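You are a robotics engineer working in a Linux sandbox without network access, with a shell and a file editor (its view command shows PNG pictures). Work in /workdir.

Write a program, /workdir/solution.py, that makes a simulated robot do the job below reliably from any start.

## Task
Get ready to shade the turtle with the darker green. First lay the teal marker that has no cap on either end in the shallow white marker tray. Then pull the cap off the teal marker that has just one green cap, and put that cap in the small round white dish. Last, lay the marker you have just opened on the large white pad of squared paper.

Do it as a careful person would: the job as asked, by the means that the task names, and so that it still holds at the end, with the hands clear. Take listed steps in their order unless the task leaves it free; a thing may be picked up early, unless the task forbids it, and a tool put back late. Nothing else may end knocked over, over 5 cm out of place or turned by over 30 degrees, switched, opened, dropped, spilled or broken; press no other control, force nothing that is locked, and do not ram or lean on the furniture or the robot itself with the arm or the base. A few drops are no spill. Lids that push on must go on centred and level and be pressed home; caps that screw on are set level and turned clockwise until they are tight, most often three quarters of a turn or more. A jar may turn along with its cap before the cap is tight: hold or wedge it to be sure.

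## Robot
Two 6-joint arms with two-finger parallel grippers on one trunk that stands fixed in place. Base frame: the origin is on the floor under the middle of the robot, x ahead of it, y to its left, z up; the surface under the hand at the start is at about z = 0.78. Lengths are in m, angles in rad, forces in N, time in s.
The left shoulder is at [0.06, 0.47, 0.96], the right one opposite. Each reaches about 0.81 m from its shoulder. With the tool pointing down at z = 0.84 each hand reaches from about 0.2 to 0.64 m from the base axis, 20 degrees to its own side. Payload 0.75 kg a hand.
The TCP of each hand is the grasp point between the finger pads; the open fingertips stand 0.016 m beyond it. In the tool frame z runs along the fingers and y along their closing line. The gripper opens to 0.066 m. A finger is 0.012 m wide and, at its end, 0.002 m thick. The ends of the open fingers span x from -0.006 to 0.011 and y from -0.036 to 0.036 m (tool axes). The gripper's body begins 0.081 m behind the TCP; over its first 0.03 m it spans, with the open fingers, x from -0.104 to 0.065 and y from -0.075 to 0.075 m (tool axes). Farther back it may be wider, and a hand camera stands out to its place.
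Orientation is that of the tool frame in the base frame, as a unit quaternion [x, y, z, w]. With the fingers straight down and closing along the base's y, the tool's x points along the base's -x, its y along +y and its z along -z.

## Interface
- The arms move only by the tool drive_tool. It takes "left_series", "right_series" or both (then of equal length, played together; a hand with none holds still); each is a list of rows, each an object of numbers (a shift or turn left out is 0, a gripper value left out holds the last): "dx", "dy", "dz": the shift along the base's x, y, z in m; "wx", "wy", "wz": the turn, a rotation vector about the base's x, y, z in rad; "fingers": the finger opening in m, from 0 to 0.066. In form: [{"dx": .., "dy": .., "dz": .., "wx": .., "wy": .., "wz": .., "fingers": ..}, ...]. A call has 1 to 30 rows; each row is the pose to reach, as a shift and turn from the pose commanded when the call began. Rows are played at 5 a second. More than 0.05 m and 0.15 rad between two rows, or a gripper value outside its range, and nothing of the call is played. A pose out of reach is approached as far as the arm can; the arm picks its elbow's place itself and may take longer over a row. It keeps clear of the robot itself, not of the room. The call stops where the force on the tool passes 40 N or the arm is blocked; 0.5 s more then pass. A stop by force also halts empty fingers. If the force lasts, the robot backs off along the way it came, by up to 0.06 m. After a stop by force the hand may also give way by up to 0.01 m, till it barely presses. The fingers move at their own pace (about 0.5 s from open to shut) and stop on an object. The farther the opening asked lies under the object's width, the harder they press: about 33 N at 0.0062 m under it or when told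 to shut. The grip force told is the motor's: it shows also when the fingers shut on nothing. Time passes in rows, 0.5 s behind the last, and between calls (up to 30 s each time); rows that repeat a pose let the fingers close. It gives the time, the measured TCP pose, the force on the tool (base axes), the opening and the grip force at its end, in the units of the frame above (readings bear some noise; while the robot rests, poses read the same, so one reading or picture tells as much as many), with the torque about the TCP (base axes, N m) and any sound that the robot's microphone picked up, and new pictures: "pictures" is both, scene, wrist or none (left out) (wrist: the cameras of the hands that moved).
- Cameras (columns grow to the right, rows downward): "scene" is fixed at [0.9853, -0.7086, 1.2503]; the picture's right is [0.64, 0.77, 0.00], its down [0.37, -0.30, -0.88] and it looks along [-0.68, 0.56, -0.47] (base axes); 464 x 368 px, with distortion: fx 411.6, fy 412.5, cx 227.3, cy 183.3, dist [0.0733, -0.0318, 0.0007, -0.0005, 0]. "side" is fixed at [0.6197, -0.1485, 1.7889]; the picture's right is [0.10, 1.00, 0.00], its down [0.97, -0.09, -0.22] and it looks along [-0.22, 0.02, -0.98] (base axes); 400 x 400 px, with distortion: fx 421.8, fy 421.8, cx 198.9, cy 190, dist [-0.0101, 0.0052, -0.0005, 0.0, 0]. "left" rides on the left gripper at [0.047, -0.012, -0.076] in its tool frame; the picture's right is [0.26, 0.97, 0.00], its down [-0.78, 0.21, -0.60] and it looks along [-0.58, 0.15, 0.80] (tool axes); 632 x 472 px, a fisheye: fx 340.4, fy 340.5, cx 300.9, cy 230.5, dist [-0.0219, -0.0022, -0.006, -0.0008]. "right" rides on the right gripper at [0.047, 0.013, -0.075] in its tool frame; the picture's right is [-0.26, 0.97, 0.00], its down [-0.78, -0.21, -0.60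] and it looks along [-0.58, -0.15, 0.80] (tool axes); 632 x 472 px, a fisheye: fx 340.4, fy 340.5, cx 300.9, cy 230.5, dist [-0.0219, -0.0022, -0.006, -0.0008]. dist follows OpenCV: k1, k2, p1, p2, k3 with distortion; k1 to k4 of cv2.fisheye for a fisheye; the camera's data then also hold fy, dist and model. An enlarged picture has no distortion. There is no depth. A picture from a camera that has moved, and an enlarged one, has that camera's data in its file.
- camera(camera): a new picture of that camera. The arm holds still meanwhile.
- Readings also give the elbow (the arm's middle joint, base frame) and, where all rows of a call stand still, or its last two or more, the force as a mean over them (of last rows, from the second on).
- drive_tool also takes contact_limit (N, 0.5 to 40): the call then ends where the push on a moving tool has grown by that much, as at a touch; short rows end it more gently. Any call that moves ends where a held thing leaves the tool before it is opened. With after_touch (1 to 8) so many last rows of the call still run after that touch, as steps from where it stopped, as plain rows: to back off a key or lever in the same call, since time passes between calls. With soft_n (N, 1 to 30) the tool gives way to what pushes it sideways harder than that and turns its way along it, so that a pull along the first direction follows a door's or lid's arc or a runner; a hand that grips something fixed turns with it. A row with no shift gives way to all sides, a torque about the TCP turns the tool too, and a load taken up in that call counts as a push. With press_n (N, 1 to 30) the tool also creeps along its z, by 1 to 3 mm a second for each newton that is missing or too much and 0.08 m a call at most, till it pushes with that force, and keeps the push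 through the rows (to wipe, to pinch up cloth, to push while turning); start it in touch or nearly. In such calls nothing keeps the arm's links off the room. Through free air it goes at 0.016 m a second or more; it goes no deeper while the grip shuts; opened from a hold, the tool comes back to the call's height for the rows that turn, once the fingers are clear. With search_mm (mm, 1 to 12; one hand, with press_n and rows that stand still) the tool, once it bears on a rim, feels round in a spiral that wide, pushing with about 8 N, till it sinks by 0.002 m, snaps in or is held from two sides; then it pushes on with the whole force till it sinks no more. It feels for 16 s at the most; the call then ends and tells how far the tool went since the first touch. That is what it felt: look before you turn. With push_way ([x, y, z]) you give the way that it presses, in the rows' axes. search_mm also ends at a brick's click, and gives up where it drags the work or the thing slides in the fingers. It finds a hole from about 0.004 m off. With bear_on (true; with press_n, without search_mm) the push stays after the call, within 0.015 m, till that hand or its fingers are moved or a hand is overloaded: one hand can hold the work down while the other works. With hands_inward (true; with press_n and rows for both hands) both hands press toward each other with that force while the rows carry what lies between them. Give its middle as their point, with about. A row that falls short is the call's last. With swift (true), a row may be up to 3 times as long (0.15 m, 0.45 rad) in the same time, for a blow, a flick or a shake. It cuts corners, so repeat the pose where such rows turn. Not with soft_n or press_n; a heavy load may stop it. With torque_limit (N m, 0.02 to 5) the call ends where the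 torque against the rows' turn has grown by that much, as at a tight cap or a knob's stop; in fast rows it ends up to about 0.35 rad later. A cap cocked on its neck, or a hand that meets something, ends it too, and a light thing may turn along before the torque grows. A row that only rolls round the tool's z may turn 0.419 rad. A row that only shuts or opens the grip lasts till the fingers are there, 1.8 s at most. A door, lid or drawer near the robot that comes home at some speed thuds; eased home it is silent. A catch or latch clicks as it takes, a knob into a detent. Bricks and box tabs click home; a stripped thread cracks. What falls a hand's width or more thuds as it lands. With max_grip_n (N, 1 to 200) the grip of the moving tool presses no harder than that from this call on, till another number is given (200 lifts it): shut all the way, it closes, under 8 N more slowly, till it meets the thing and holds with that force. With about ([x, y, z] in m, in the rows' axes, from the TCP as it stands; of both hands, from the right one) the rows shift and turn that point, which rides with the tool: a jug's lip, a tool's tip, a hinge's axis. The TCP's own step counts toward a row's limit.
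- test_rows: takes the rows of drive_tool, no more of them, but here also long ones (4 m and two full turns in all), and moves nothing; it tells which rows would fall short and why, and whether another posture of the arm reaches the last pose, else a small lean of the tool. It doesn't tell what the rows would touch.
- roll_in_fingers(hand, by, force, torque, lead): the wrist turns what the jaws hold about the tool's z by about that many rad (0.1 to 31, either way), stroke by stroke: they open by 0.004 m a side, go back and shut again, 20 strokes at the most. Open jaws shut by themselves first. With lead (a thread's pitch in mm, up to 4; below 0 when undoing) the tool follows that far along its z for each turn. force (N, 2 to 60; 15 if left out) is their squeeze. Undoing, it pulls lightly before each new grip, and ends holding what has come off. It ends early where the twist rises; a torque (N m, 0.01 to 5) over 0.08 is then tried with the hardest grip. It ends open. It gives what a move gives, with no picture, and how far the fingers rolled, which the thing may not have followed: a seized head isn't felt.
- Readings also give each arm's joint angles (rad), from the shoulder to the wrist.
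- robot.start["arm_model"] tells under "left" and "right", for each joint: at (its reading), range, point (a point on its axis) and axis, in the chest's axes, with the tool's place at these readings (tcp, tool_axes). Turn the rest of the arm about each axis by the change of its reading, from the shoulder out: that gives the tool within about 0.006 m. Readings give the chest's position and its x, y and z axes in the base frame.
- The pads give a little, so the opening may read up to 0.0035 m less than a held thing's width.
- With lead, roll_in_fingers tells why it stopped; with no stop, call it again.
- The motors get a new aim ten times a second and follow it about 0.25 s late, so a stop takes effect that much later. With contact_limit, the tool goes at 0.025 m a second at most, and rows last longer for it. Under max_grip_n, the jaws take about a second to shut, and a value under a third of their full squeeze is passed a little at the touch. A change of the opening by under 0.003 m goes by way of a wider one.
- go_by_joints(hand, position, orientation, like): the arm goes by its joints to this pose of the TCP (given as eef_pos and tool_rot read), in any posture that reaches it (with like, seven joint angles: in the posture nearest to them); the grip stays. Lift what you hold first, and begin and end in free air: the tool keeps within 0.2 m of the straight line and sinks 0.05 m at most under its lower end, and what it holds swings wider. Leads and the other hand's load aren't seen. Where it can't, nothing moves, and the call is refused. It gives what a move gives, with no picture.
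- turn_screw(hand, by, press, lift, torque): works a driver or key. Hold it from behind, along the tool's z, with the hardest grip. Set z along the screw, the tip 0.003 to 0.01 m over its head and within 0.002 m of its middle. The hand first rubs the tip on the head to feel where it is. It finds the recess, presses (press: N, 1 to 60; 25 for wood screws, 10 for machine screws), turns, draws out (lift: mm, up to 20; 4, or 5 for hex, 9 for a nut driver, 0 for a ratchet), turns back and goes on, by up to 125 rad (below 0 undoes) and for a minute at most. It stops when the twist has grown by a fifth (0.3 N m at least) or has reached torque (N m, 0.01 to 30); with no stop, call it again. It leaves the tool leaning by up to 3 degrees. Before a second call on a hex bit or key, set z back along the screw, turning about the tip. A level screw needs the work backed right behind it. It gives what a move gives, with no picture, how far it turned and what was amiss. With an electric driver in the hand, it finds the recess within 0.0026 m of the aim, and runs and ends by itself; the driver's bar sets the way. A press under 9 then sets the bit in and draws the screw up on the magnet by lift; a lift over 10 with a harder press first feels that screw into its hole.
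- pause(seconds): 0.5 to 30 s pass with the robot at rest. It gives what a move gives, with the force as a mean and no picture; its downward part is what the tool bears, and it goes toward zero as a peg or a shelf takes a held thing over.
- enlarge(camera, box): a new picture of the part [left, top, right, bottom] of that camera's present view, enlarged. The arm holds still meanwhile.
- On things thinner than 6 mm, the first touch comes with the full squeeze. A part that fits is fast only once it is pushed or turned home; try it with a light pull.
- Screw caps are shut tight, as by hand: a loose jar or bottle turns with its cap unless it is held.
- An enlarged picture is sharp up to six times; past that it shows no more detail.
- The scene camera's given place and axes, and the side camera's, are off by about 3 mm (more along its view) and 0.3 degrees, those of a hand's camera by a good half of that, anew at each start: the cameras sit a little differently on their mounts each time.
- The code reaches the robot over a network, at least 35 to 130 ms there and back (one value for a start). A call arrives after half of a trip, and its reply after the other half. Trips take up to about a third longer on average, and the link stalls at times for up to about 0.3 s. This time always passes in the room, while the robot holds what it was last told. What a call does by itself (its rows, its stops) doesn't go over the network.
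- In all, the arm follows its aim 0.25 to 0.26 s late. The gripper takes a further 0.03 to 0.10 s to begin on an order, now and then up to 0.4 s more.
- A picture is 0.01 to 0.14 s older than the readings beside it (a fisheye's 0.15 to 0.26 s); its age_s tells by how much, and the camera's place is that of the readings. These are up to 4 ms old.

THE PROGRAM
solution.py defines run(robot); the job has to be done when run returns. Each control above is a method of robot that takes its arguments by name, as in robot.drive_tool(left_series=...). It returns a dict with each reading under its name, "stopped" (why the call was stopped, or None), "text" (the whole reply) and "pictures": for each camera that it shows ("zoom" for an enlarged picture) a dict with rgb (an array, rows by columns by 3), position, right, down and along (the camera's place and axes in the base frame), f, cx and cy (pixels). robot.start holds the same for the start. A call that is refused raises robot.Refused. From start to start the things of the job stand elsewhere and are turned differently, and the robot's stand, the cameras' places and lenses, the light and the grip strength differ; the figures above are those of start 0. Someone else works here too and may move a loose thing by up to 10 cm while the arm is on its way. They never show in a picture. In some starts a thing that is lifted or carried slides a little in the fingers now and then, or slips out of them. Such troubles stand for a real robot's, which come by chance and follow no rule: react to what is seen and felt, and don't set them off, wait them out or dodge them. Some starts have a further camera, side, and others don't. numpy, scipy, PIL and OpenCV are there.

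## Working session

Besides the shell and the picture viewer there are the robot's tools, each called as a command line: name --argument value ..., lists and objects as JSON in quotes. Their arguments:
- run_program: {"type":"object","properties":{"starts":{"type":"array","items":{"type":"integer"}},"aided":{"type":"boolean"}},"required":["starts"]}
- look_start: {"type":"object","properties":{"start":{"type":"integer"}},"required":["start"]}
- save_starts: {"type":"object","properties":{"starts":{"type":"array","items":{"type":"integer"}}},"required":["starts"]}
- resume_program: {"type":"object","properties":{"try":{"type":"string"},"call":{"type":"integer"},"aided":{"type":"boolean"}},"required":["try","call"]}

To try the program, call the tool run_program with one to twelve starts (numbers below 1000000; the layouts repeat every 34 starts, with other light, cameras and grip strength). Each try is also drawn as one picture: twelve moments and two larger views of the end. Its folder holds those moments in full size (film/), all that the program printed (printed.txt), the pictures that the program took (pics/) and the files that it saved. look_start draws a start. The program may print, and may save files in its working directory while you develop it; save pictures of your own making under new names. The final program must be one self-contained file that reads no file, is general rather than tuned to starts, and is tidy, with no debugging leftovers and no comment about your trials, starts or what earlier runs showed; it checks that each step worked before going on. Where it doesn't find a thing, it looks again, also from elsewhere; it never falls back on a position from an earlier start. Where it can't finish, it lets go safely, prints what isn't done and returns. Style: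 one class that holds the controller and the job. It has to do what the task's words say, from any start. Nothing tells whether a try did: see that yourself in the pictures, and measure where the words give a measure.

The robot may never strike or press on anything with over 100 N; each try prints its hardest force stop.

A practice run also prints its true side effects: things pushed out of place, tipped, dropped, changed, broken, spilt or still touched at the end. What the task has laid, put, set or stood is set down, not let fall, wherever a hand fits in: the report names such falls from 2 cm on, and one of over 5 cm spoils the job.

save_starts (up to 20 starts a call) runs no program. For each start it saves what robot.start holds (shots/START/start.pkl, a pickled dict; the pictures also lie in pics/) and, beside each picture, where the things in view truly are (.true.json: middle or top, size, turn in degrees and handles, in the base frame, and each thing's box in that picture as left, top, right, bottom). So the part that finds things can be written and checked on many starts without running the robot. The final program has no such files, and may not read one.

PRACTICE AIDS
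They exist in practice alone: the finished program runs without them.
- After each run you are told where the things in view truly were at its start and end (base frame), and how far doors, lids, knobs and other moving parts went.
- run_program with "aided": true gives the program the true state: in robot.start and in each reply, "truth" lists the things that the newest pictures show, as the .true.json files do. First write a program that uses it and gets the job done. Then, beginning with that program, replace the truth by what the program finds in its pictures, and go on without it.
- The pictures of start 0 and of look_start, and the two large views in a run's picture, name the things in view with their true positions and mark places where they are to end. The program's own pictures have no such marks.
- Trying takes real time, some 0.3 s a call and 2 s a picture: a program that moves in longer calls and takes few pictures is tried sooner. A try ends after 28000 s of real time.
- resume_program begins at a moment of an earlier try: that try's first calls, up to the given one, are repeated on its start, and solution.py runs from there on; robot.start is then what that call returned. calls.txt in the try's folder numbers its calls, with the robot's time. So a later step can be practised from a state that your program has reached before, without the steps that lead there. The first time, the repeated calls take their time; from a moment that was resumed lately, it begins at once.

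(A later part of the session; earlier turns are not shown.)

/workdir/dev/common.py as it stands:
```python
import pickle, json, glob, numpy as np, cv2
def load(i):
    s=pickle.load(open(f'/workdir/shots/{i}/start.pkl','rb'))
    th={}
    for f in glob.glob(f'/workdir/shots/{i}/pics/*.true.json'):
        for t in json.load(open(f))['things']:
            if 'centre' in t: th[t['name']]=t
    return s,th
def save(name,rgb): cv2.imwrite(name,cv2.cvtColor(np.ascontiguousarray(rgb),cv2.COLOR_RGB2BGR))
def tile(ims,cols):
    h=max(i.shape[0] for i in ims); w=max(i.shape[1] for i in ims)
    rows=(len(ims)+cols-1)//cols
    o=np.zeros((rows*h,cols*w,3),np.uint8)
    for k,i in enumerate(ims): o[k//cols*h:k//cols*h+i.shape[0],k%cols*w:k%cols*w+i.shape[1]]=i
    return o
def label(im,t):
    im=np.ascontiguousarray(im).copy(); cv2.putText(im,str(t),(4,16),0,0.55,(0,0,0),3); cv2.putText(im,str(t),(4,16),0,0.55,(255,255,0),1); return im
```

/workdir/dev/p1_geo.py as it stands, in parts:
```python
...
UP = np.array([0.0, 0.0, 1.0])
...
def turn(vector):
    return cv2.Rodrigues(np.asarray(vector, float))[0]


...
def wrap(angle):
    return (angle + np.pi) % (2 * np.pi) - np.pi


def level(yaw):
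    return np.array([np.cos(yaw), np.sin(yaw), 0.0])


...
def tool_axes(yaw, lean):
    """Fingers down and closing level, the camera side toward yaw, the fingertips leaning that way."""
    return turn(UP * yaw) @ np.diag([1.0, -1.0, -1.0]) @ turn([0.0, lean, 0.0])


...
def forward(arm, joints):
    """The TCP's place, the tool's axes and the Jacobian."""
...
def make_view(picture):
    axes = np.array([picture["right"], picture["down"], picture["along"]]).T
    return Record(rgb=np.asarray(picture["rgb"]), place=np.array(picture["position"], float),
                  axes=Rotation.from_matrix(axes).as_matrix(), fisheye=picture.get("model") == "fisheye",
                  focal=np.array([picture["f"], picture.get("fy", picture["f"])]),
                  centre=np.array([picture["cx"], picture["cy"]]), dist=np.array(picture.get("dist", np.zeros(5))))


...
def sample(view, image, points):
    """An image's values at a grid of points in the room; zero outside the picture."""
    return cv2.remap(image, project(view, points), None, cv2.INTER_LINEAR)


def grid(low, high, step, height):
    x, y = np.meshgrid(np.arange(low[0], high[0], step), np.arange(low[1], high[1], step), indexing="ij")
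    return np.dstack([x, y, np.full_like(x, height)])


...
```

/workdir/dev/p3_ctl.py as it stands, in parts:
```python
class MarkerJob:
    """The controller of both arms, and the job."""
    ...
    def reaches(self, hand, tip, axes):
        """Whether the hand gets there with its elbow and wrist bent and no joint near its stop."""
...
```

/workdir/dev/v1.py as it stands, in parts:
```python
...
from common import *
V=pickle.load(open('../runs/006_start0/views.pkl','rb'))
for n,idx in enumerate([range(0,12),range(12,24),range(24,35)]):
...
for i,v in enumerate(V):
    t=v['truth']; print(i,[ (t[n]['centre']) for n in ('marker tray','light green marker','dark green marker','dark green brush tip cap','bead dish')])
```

View /tmp/v0.png

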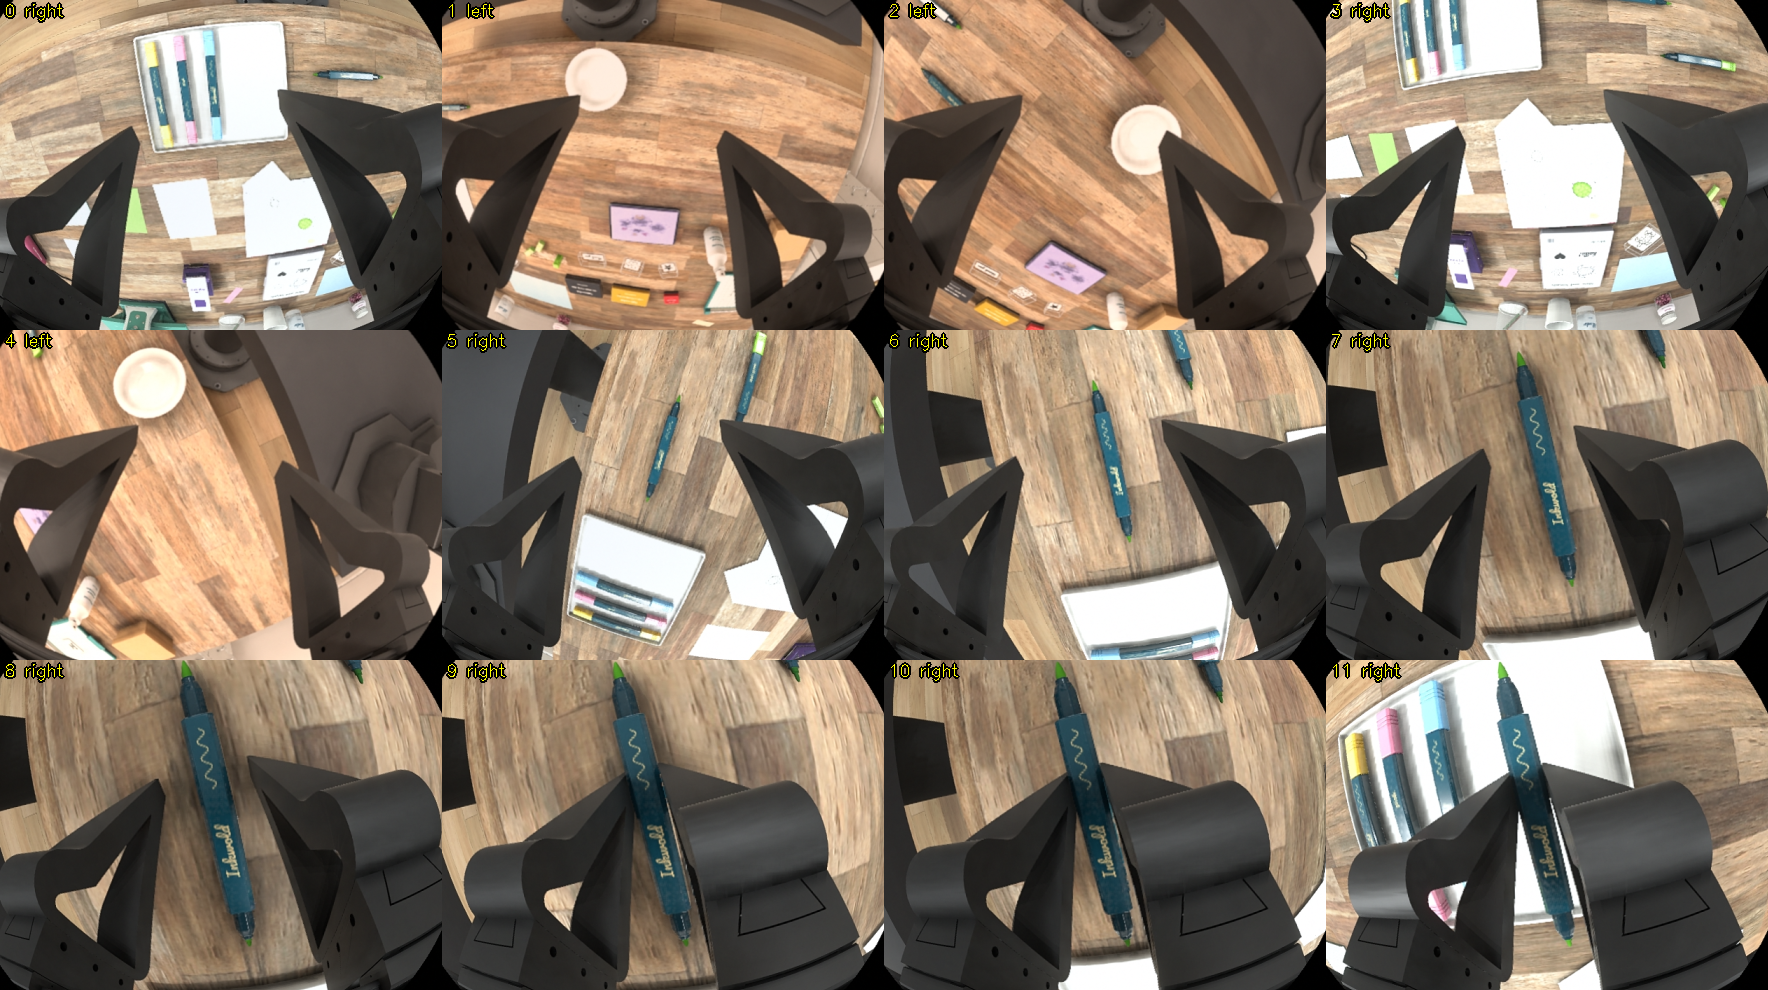

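View /tmp/v1.png

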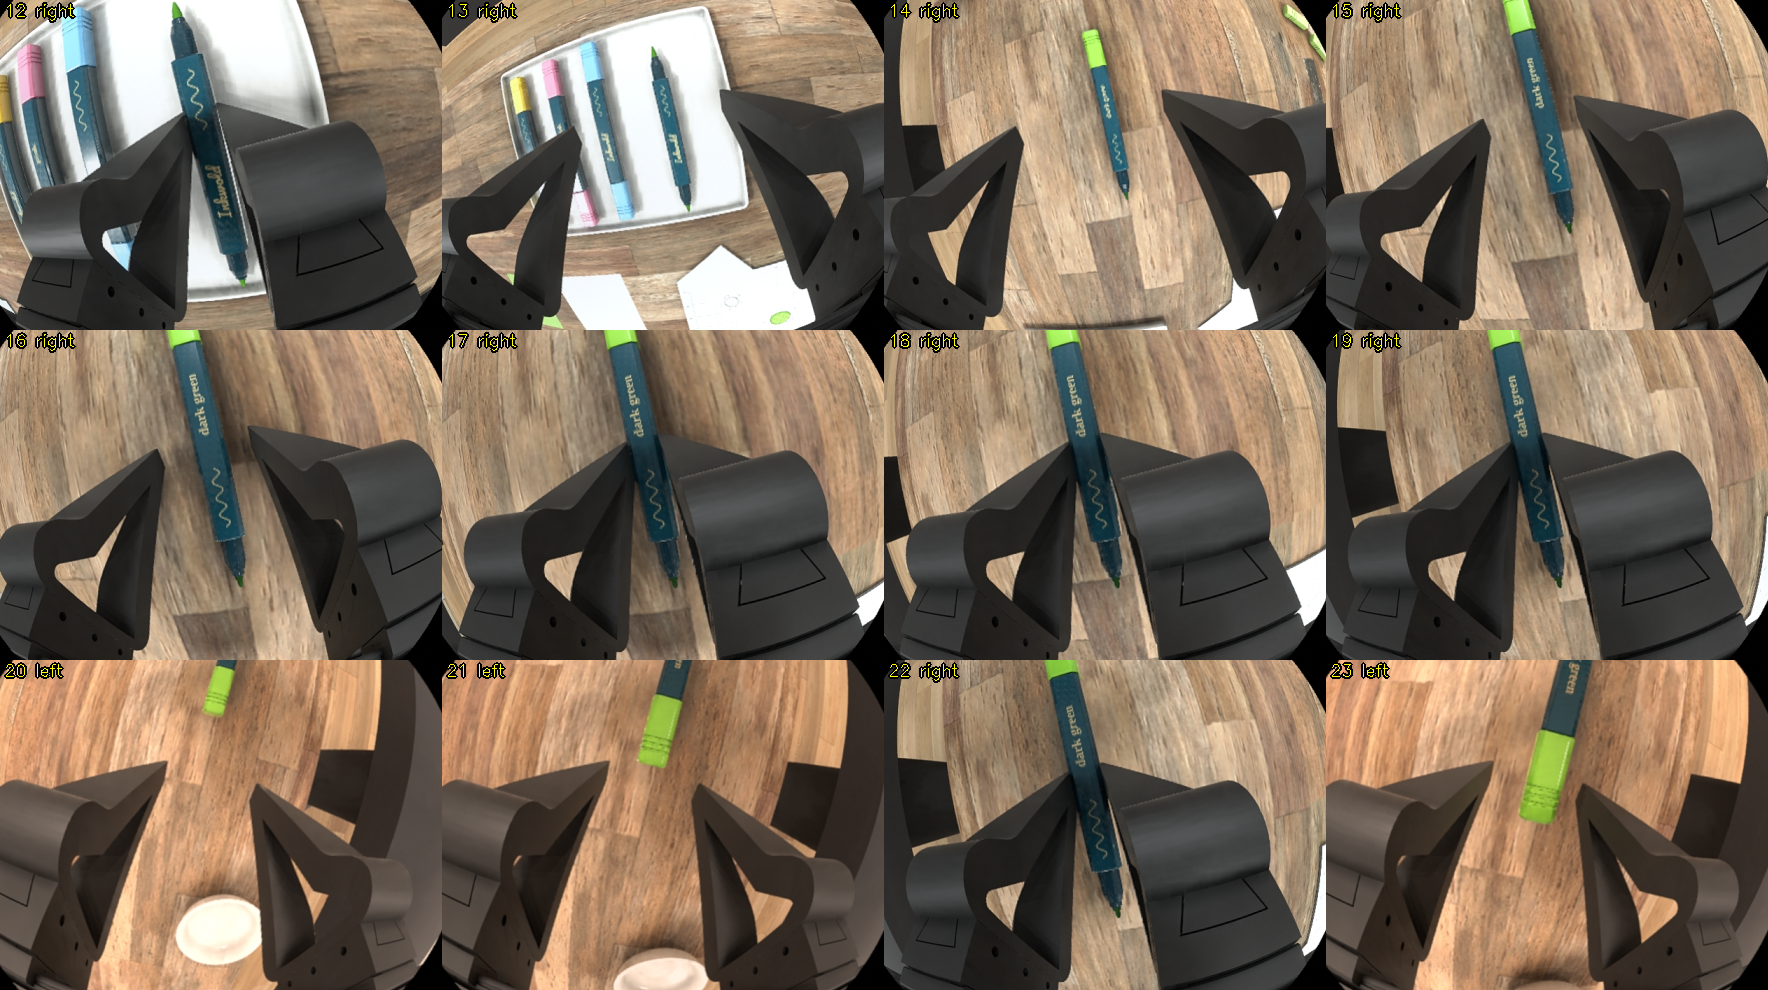

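View /tmp/v2.png

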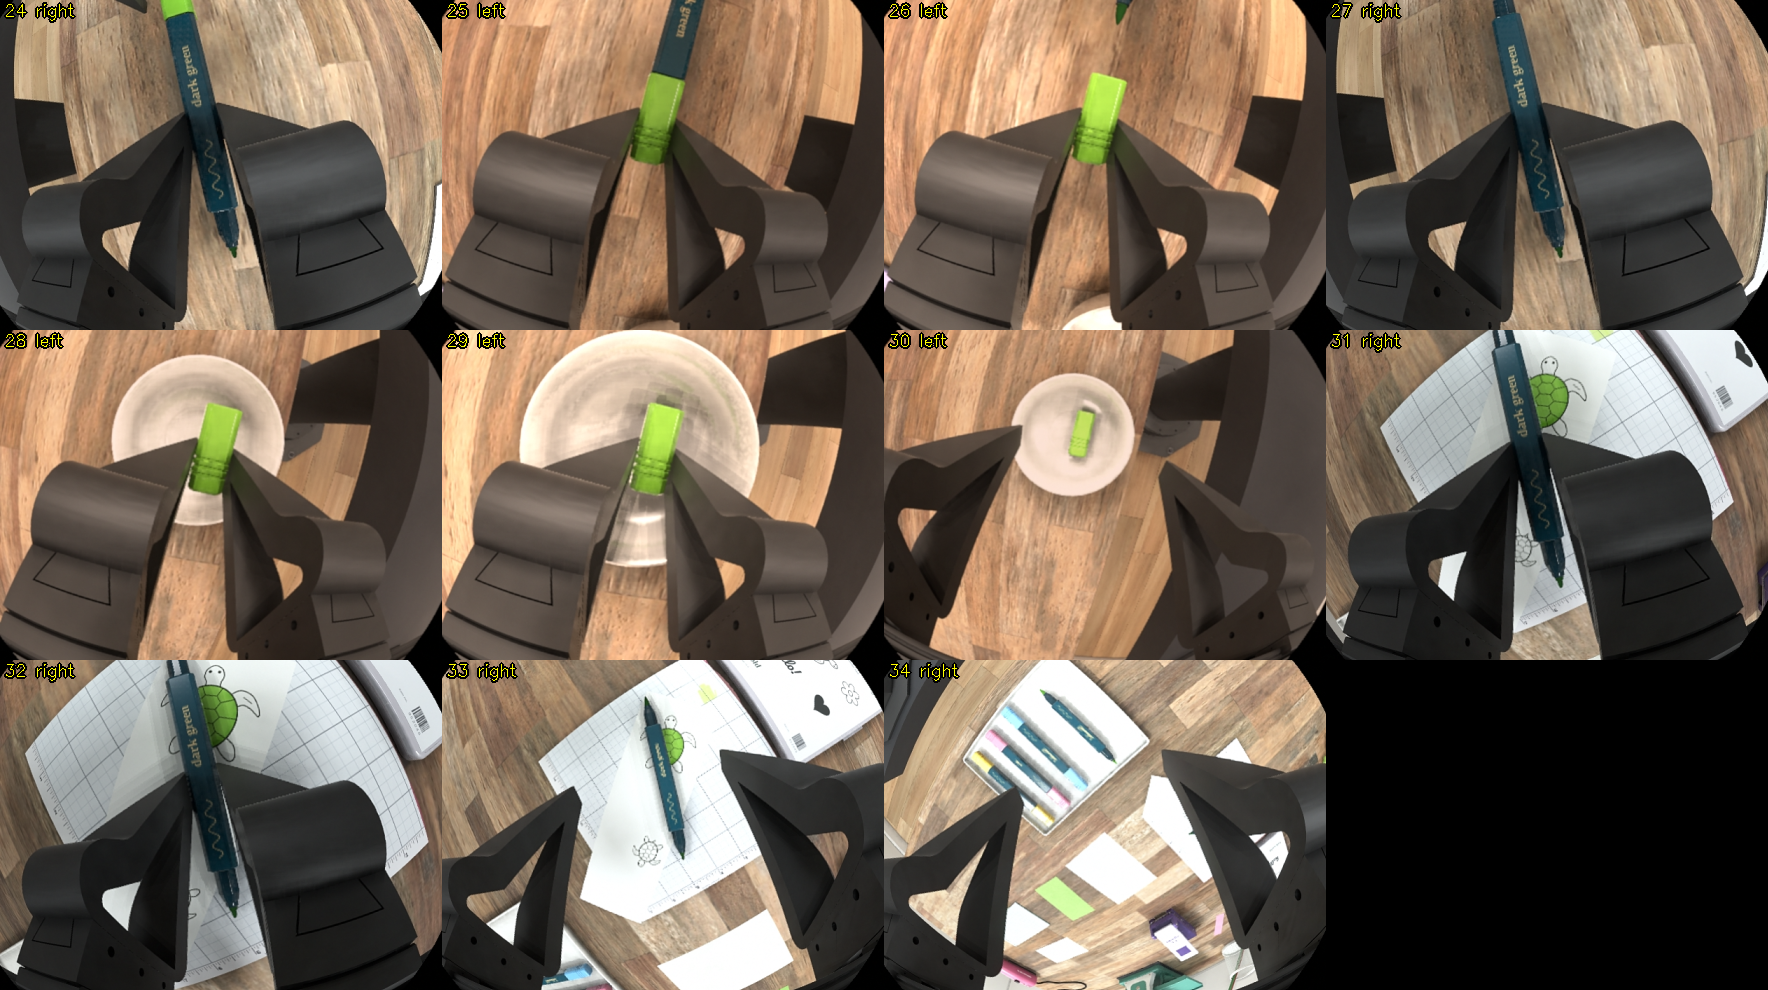

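```bash
cd /workdir/dev && cat > v2.py <<'E'
import numpy as np,cv2
from common import *
from p1_geo import *
ims=[]
for i in range(34):
    s,th=load(i); t=th['grid paper pad']; c=np.array(t['centre']); y=np.radians(t['yaw'])
    cam='side' if 'side' in s['pictures'] else 'scene'
    v=make_view(s['pictures'][cam])
    g=grid((-.16,-.16),(.16,.16),.0014,0.002)@turn(UP*y).T+c
    im=sample(v,v.rgb,g)
    im=np.clip((im.astype(float)/255)**2*255,0,255).astype(np.uint8)
    ims.append(label(im,f"{i} {cam} {t['yaw']:.0f}"))
    print(i,c,t['yaw'],th['bead dish']['centre'],th['marker tray']['centre'],th['marker tray']['yaw'])
save('/tmp/a.png',tile(ims,8))
E
python3 v2.py
```

```text
0 [ 0.644 -0.244  0.782] 1.0 [0.317, 0.202, 0.797] [0.38, -0.37, 0.786] 90.0
1 [ 0.607 -0.286  0.782] 19.0 [0.427, 0.138, 0.797] [0.38, -0.42, 0.786] 90.0Traceback (most recent call last):
  File "/workdir/dev/v2.py", line 13, in <module>
    print(i,c,t['yaw'],th['bead dish']['centre'],th['marker tray']['centre'],th['marker tray']['yaw'])
                       ~~^^^^^^^^^^^^^
KeyError: 'bead dish'
```

View /tmp/a.png

```text
The path /tmp/a.png does not exist. Please provide a valid path.
```

```bash
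cd /workdir/dev && sed -i "s/    print(i,c.*/    print(i,c[:2],t['yaw'],[th.get(n,{}).get('centre',[0,0])[:2] for n in ('bead dish','light green marker')])/" v2.py && python3 v2.py
```

```text
0 [ 0.644 -0.244] 1.0 [[0.317, 0.202], [0.37, -0.135]]
1 [ 0.607 -0.286] 19.0 [[0.427, 0.138], [0.37, -0.185]]
2 [ 0.533 -0.29 ] -92.0 [[0, 0], [0.32, -0.235]]
3 [ 0.612 -0.31 ] -97.0 [[0.299, 0.025], [0.37, -0.185]]
4 [ 0.608 -0.192] 68.0 [[0, 0], [0.37, -0.185]]
5 [ 0.536 -0.26 ] -2.0 [[0.409, 0.152], [0.32, -0.185]]
6 [ 0.553 -0.204] -107.0 [[0.365, 0.19], [0.32, -0.185]]
7 [ 0.629 -0.346] 100.0 [[0.357, 0.19], [0.37, -0.185]]
8 [ 0.548 -0.161] 165.0 [[0.272, 0.043], [0.32, -0.135]]
9 [ 0.607 -0.267] -67.0 [[0.328, 0.139], [0.37, -0.185]]
10 [ 0.573 -0.29 ] -84.0 [[0.259, 0.045], [0.32, -0.185]]
11 [ 0.544 -0.136] 92.0 [[0.256, 0.209], [0.32, -0.135]]
12 [ 0.55  -0.161] -91.0 [[0.319, 0.154], [0.32, -0.185]]
13 [ 0.583 -0.33 ] 115.0 [[0.296, 0.154], [0.32, -0.185]]
14 [ 0.563 -0.313] -159.0 [[0.333, 0.108], [0.32, -0.235]]
15 [ 0.562 -0.273] -177.0 [[0.395, 0.155], [0.32, -0.135]]
16 [ 0.55  -0.198] 7.0 [[0.253, 0.008], [0.32, -0.185]]
17 [ 0.564 -0.274] -4.0 [[0.411, 0.079], [0.32, -0.235]]
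18 [ 0.607 -0.163] 86.0 [[0.31, 0.102], [0.37, -0.185]]
19 [ 0.553 -0.142] -101.0 [[0.256, 0.171], [0.32, -0.135]]
20 [ 0.549 -0.283] -7.0 [[0.279, 0.171], [0.32, -0.185]]
21 [ 0.582 -0.219] 93.0 [[0.398, 0.164], [0.32, -0.185]]
22 [ 0.565 -0.3  ] 169.0 [[0.33, 0.114], [0.32, -0.185]]
23 [ 0.625 -0.293] -88.0 [[0, 0], [0.37, -0.185]]
24 [ 0.541 -0.197] 90.0 [[0.299, 0.077], [0.32, -0.235]]
25 [ 0.584 -0.358] 173.0 [[0.309, 0.02], [0.32, -0.235]]
26 [ 0.544 -0.174] -175.0 [[0.32, 0.064], [0.32, -0.185]]
27 [ 0.563 -0.278] 168.0 [[0.25, -0.007], [0.32, -0.185]]
28 [ 0.556 -0.262] -22.0 [[0.291, 0.014], [0.32, -0.185]]
29 [ 0.617 -0.278] -91.0 [[0.339, 0.105], [0.37, -0.235]]
30 [ 0.552 -0.321] 164.0 [[0.286, 0.005], [0.32, -0.185]]
31 [ 0.556 -0.21 ] -160.0 [[0.354, 0.148], [0.32, -0.185]]
32 [ 0.612 -0.227] -167.0 [[0.305, 0.19], [0.37, -0.135]]
33 [ 0.561 -0.121] -19.0 [[0.466, 0.202], [0.32, -0.085]]
```

View /tmp/a.png

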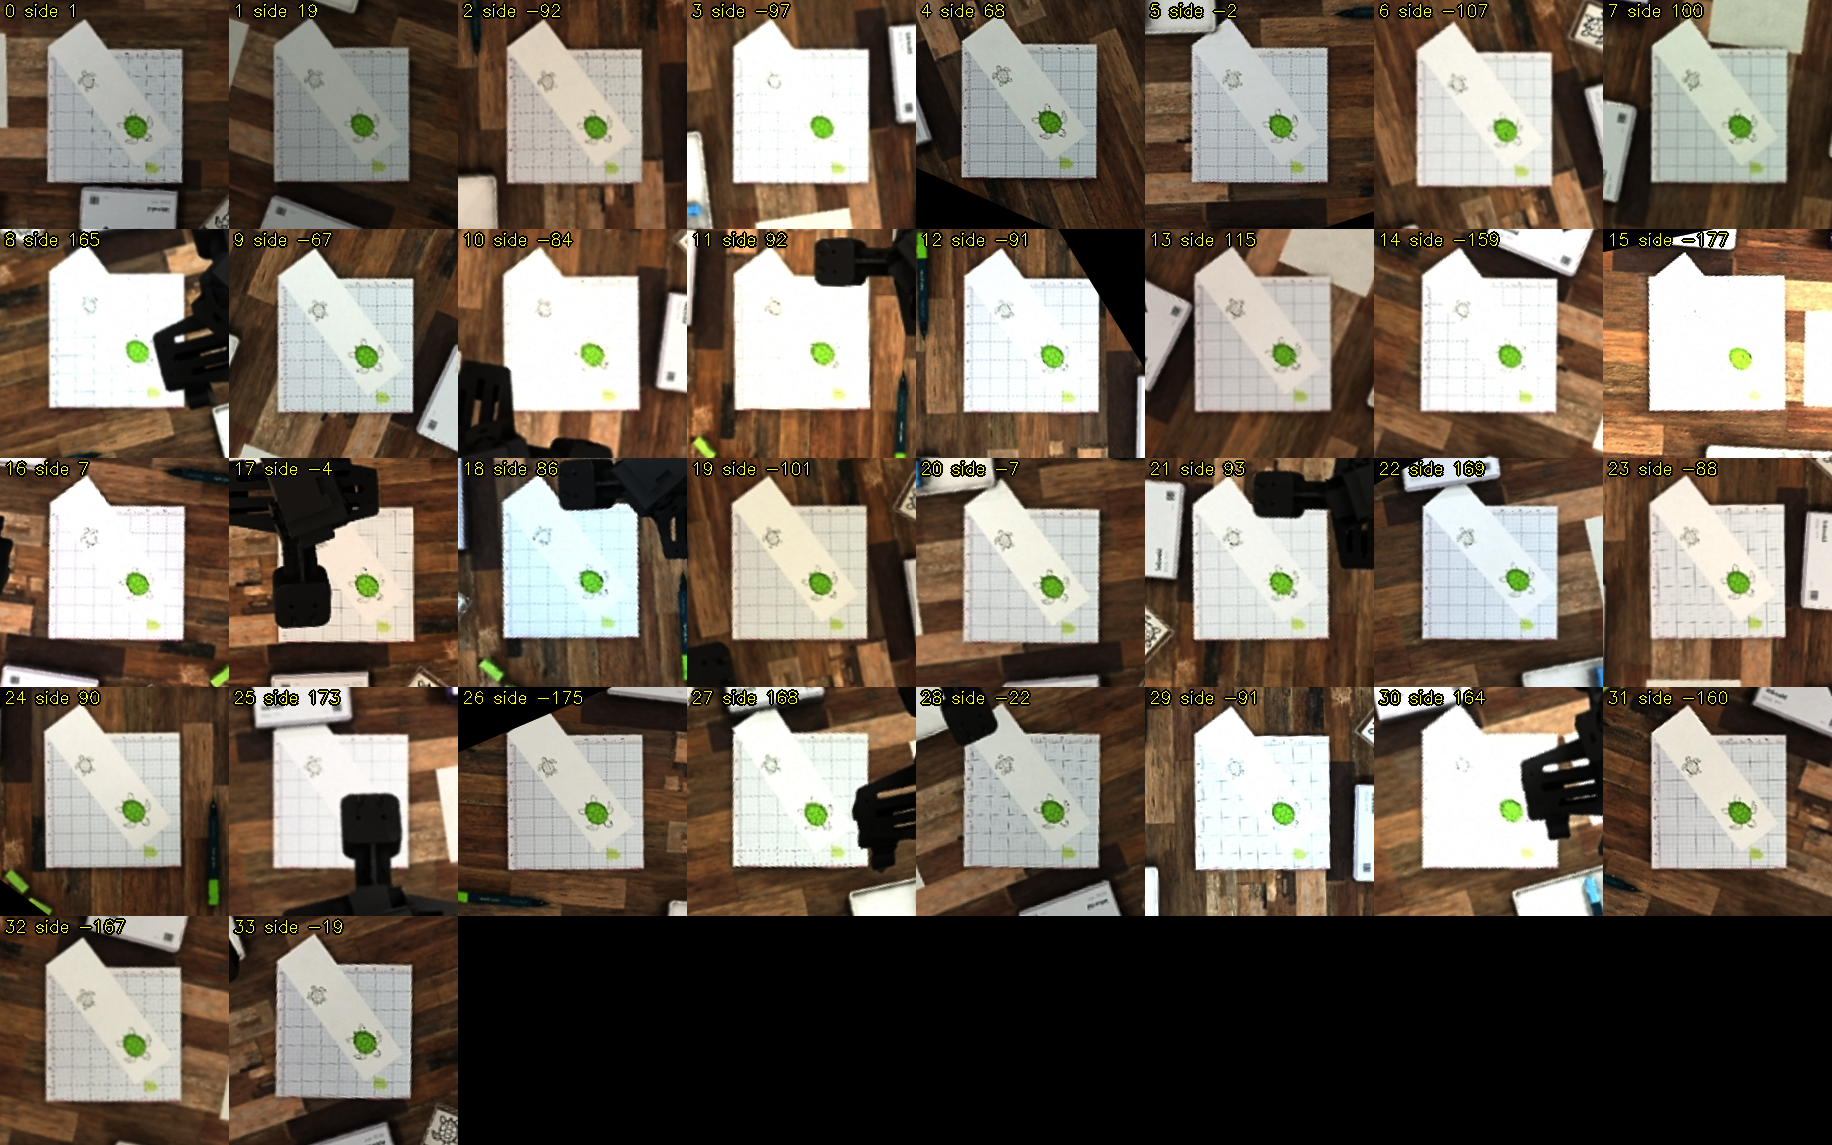

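```bash
cd /workdir/dev && cat > v3.py <<'E'
import numpy as np,cv2,pickle
from types import SimpleNamespace as R
from common import *
from p1_geo import *
def ruler(im,half,step,tick):
    im=np.ascontiguousarray(im)
    for v in np.arange(-1,1,tick):
        p=int(round((v+half[0])/step)); q=int(round((v+half[1])/step))
        if 0<=p<im.shape[0]: cv2.line(im,(0,p),(10,p),(255,0,0),1); cv2.putText(im,f'{v*1000:.0f}',(12,p+4),0,.35,(255,0,0),1)
        if 0<=q<im.shape[1]: cv2.line(im,(q,0),(q,10),(255,0,0),1); cv2.putText(im,f'{v*1000:.0f}',(q-8,22),0,.35,(255,0,0),1)
    return im
out=[]
for name,z in (('grid paper pad',.002),('marker tray',.006)):
  acc=[]
  for i in range(34):
    s,th=load(i); t=th[name]; c=np.array(t['centre']); y=np.radians(t['yaw'])
    v=make_view(s['pictures']['side'])
    g=grid((-.15,-.15),(.15,.15),.0004,z)@turn(UP*y).T+c
    acc.append(sample(v,v.rgb,g))
  im=np.median(acc,axis=0); im=np.clip((im/255)**2.5*330,0,255).astype(np.uint8)
  out.append(ruler(im,(.15,.15),.0004,.02))
V=pickle.load(open('../runs/006_start0/views.pkl','rb'))
m=[]
for k,name,off in ((7,'light green marker',0),(6,'light green marker',0),(14,'dark green marker',-.0145),(15,'dark green marker',-.0145)):
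    v=R(**V[k]['v']); c=np.array(V[k]['truth'][name]['centre'])+[.002,off,0]; c[2]=.7865
    m.append(ruler(sample(v,v.rgb,grid((-.02,-.1),(.02,.1),.000133,0)+c),(.02,.1),.000133,.01))
save('/tmp/a.png',np.vstack([np.hstack(out)]+[x[:,:1500] for x in m[::2]]))
E
python3 v3.py
```

```text
(no output)
```

View /tmp/a.png

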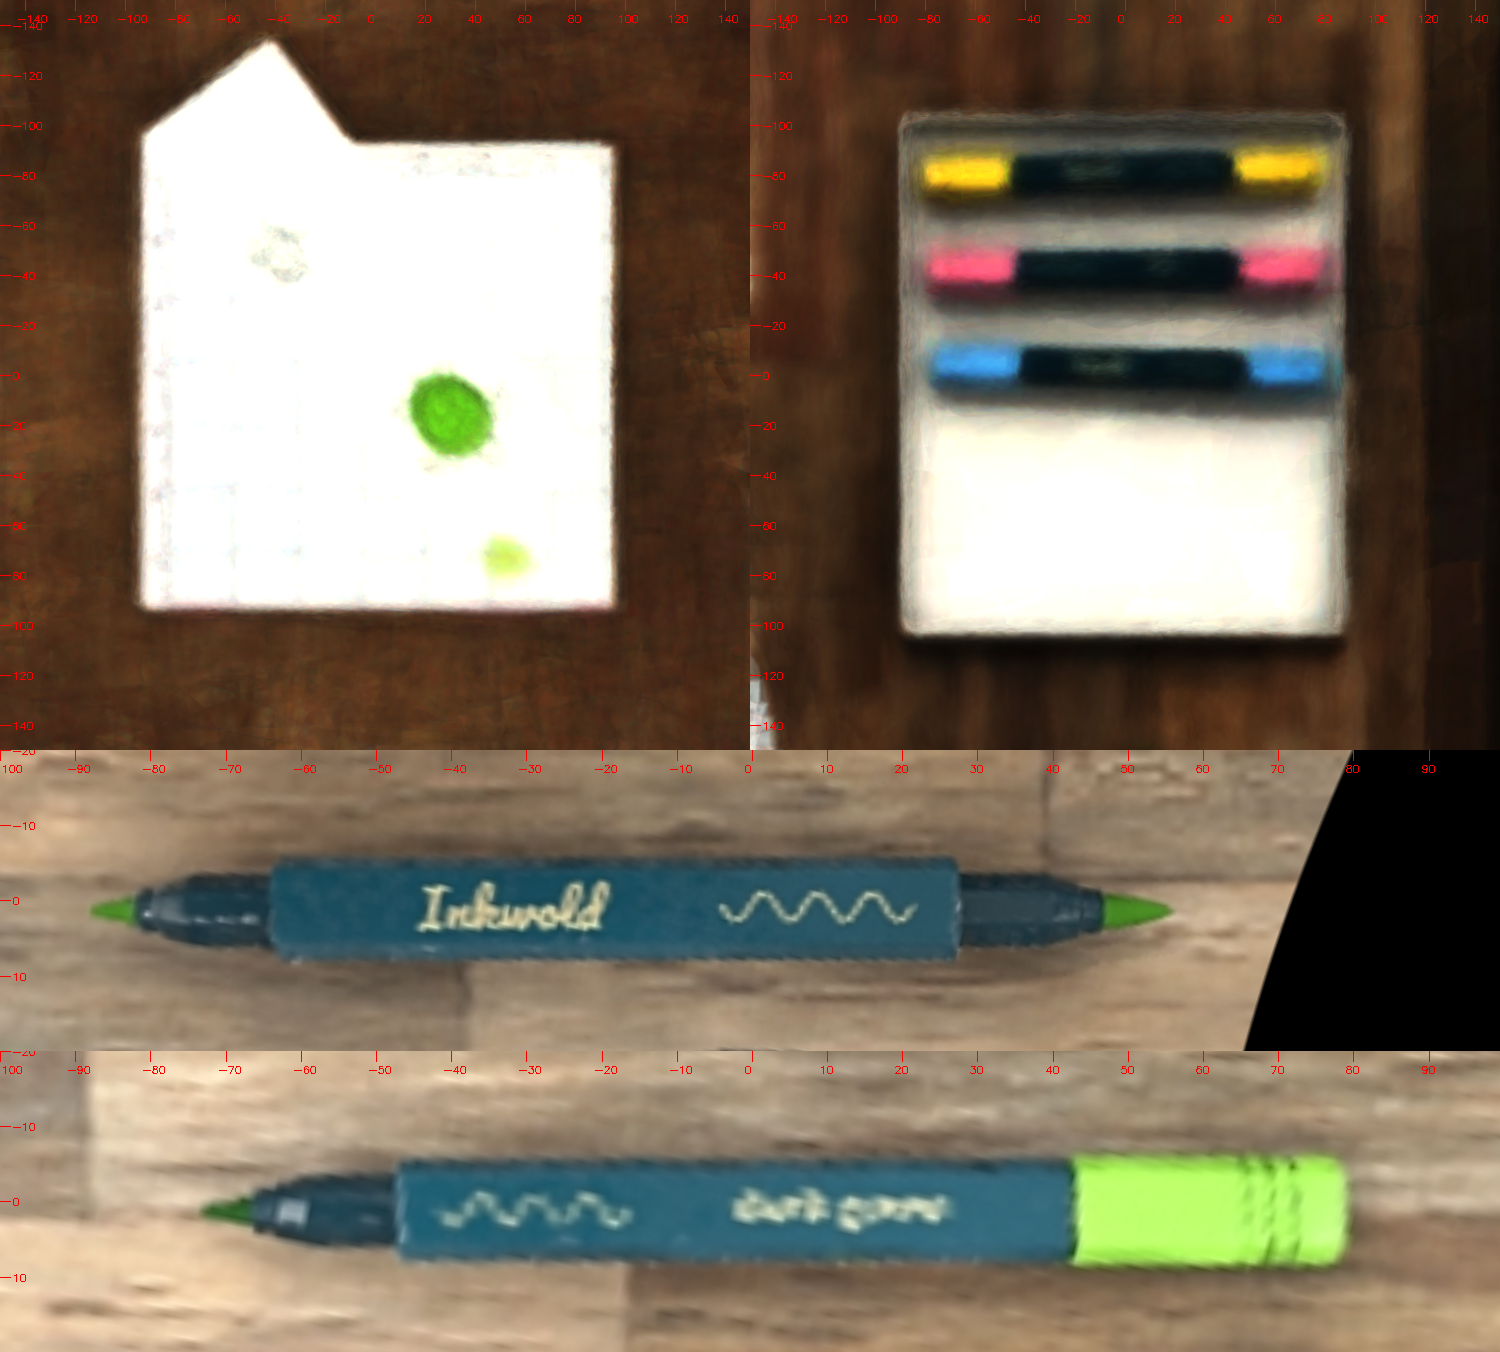

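```bash
cd /workdir/dev && cat p1_geo.py p3_ctl.py > lib.py && cat > r1.py <<'E'
import numpy as np,time
from types import SimpleNamespace as R
from common import *
from lib import *
np.set_printoptions(precision=3,suppress=True,linewidth=200)
n=level(np.radians(37-90))
def best(j,c,yaw0,lean):
    spots=grid((-.05,-.05),(.051,.051),.01,0).reshape(-1,3); C=[]
    for yaw in np.radians(np.arange(7,360,15)):
        ends=spots[:,None]+np.array([-.072,.072])[:,None]*level(yaw)
        ins=.094-abs(ends[...,:2]).max(axis=(1,2)); bes=(ends@n).min(axis=1)-.016
        sc=3*np.minimum(ins,.018)+np.minimum(bes,.022)
        C+=[(s,i,b,p,yaw) for s,i,b,p in zip(sc,ins,bes,spots) if i>0]
    C.sort(key=lambda t:-t[0])
    for k,(s,i,b,p,yaw) in enumerate(C):
        w=c+turn(UP*yaw0)@p; A=tool_axes(yaw+yaw0,lean)
        if all(j.reaches('right',np.r_[w[:2],z]-.008*level(yaw+yaw0),A) for z in (.786,.85)): return k,round(i*1000),round(b*1000),round(np.degrees(wrap(yaw+yaw0)))
for i in range(34):
    s,th=load(i); j=MarkerJob(R(start=s)); t=th['grid paper pad']; c=np.array(t['centre']); y=np.radians(t['yaw'])
    if i==0: print(j.arms['right'].limits, j.arms['right'].points)
    d=c-j.arms['right'].points[0]; d[2]=0
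    t0=time.time()
    print(i,round(np.linalg.norm(d),3),best(j,c,y,np.radians(30)),best(j,c+.1*d/np.linalg.norm(d),y,np.radians(30)),round(time.time()-t0,1))
E
python3 r1.py
```

```text
[[-3.054  3.054]
 [-1.815  1.222]
 [ 0.035  3.107]
 [-3.054  3.054]
 [-1.833  2.199]
 [-3.054  3.054]] [[ 0.06  -0.47   0.912]
 [ 0.06  -0.47   0.96 ]
 [ 0.108 -0.413  1.257]
 [ 0.236 -0.264  1.295]
 [ 0.299 -0.189  1.314]
 [ 0.299 -0.19   1.21 ]]
0 0.626 (0, 16, 20, 38) (44, 16, -4, 38) 2.3
1 0.577 (0, 16, 20, 56) (4, 17, 11, 41) 0.3
2 0.506 (0, 16, 20, -55) (0, 16, 20, -55) 0.0
3 0.575 (0, 16, 20, -60) (90, 7, 13, -45) 5.3
4 0.614 (58, 23, -12, 75) (977, 21, -98, 15) 58.8
5 0.52 (30, 17, -1, 50) (0, 16, 20, 35) 1.1
6 0.56 (0, 16, 20, -70) (5, 17, 11, 95) 0.3
7 0.582 (1, 16, 20, -43) (144, 26, -28, -13) 7.5
8 0.578 (1, 16, 20, 22) (1, 16, 20, 22) 0.1
9 0.584 (0, 16, 20, -30) (0, 16, 20, -30) 0.0
10 0.544 (0, 16, 20, -47) (0, 16, 20, -47) 0.0
11 0.588 (47, 20, -9, -36) (618, 27, -74, 24) 37.3
12 0.579 (0, 16, 20, -54) (98, 16, -14, -24) 5.0
13 0.542 (1, 16, 20, -28) (9, 16, 12, -28) 0.5
14 0.527 (1, 16, 20, 58) (1, 16, 20, 58) 0.2
15 0.539 (7, 21, 8, 40) (1, 16, 20, 40) 0.3
16 0.56 (0, 16, 20, 44) (0, 16, 20, 44) 0.1
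17 0.541 (0, 16, 20, 33) (0, 16, 20, 33) 0.0
18 0.627 (218, 23, -37, -12) (1159, 17, -112, 18) 70.0
19 0.592 (0, 16, 20, -64) (59, 23, -12, 86) 3.4
20 0.524 (30, 17, -1, 45) (0, 16, 20, 30) 1.1
21 0.579 (7, 21, 8, -50) (368, 23, -54, 10) 19.6
22 0.533 (13, 17, 5, 11) (5, 17, 11, 11) 0.6
23 0.592 (0, 16, 20, -51) (90, 7, 13, -36) 4.7
24 0.553 (1, 16, 20, -53) (314, 23, -48, 7) 17.1
25 0.536 (7, 21, 8, 30) (1, 16, 20, 30) 0.3
26 0.567 (3, 21, 14, 42) (1, 16, 20, 42) 0.3
27 0.538 (5, 17, 11, 10) (5, 17, 11, 10) 0.5
28 0.538 (38, 17, -5, 0) (4, 17, 11, 0) 1.5
29 0.589 (0, 16, 20, -54) (98, 16, -14, -24) 5.4
30 0.514 (13, 17, 5, 6) (5, 17, 11, 6) 0.9
31 0.56 (1, 16, 20, 57) (1, 16, 20, 57) 0.1
32 0.603 (1, 16, 20, 50) (1, 16, 20, 50) 0.2
33 0.611 (0, 16, 20, 18) (0, 16, 20, 18) 0.0
```

```bash
cd /workdir/dev && cat > r2.py <<'E'
import numpy as np,pickle,glob
from types import SimpleNamespace as R
from common import *
from lib import *
np.set_printoptions(precision=3,suppress=True,linewidth=200)
s,th=load(0); j=MarkerJob(R(start=s)); arm=j.arms['right']
L=np.linalg.norm(arm.tcp-arm.points[4]); print('L',L)
for e in (.035,.2,.4,.5,.6,.7,.8,.9,1.0):
    q=arm.at.copy(); q[2]=e; p,A,J=forward(arm,q); print(e,np.linalg.norm(p-L*A[:,2]-arm.points[1]))
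for f in sorted(glob.glob('../runs/00[34]*/log.pkl')):
    lg=pickle.load(open(f,'rb')); print(f,type(lg),len(lg)); 
    x=lg[0] if isinstance(lg,list) else lg
    print(type(x), x.keys() if isinstance(x,dict) else [type(y) for y in x])
print([np.round(load(i)[0]['arm_model']['right']['point'][1],3).tolist()+load(i)[0]['chest position'] for i in range(0,34,4)])
E
python3 r2.py
```

```text
L 0.199710014771418
0.035 0.603791876161835
0.2 0.6057542881228037
0.4 0.6026099954821361
0.5 0.5987758434865791
0.6 0.593445214185766
0.7 0.5866314354752056
0.8 0.5783515437115562
0.9 0.5686262412967468
1.0 0.5574798451551395
../runs/003_start0/log.pkl <class 'list'> 38
<class 'tuple'> [<class 'str'>, <class 'dict'>]
../runs/004_start13/log.pkl <class 'tuple'> 3
<class 'tuple'> [<class 'dict'>, <class 'list'>, <class 'list'>]
../runs/004_start2/log.pkl <class 'tuple'> 3
<class 'tuple'> [<class 'dict'>, <class 'list'>, <class 'list'>]
../runs/004_start7/log.pkl <class 'tuple'> 3
<class 'tuple'> [<class 'dict'>, <class 'list'>, <class 'list'>]
[[0.06, -0.47, 0.0, -0.0001, 0.0001, 0.96], [0.06, -0.47, 0.0, 0.0001, 0.0001, 0.96], [0.06, -0.47, 0.0, 0.0, -0.0002, 0.96], [0.06, -0.47, 0.0, 0.0002, -0.0001, 0.96], [0.06, -0.47, 0.0, 0.0, 0.0001, 0.9598], [0.06, -0.47, 0.0, 0.0001, -0.0002, 0.9598], [0.06, -0.47, 0.0, 0.0, -0.0001, 0.9599], [0.06, -0.47, 0.0, 0.0001, 0.0001, 0.96], [0.06, -0.47, 0.0, -0.0001, -0.0001, 0.96]]
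```

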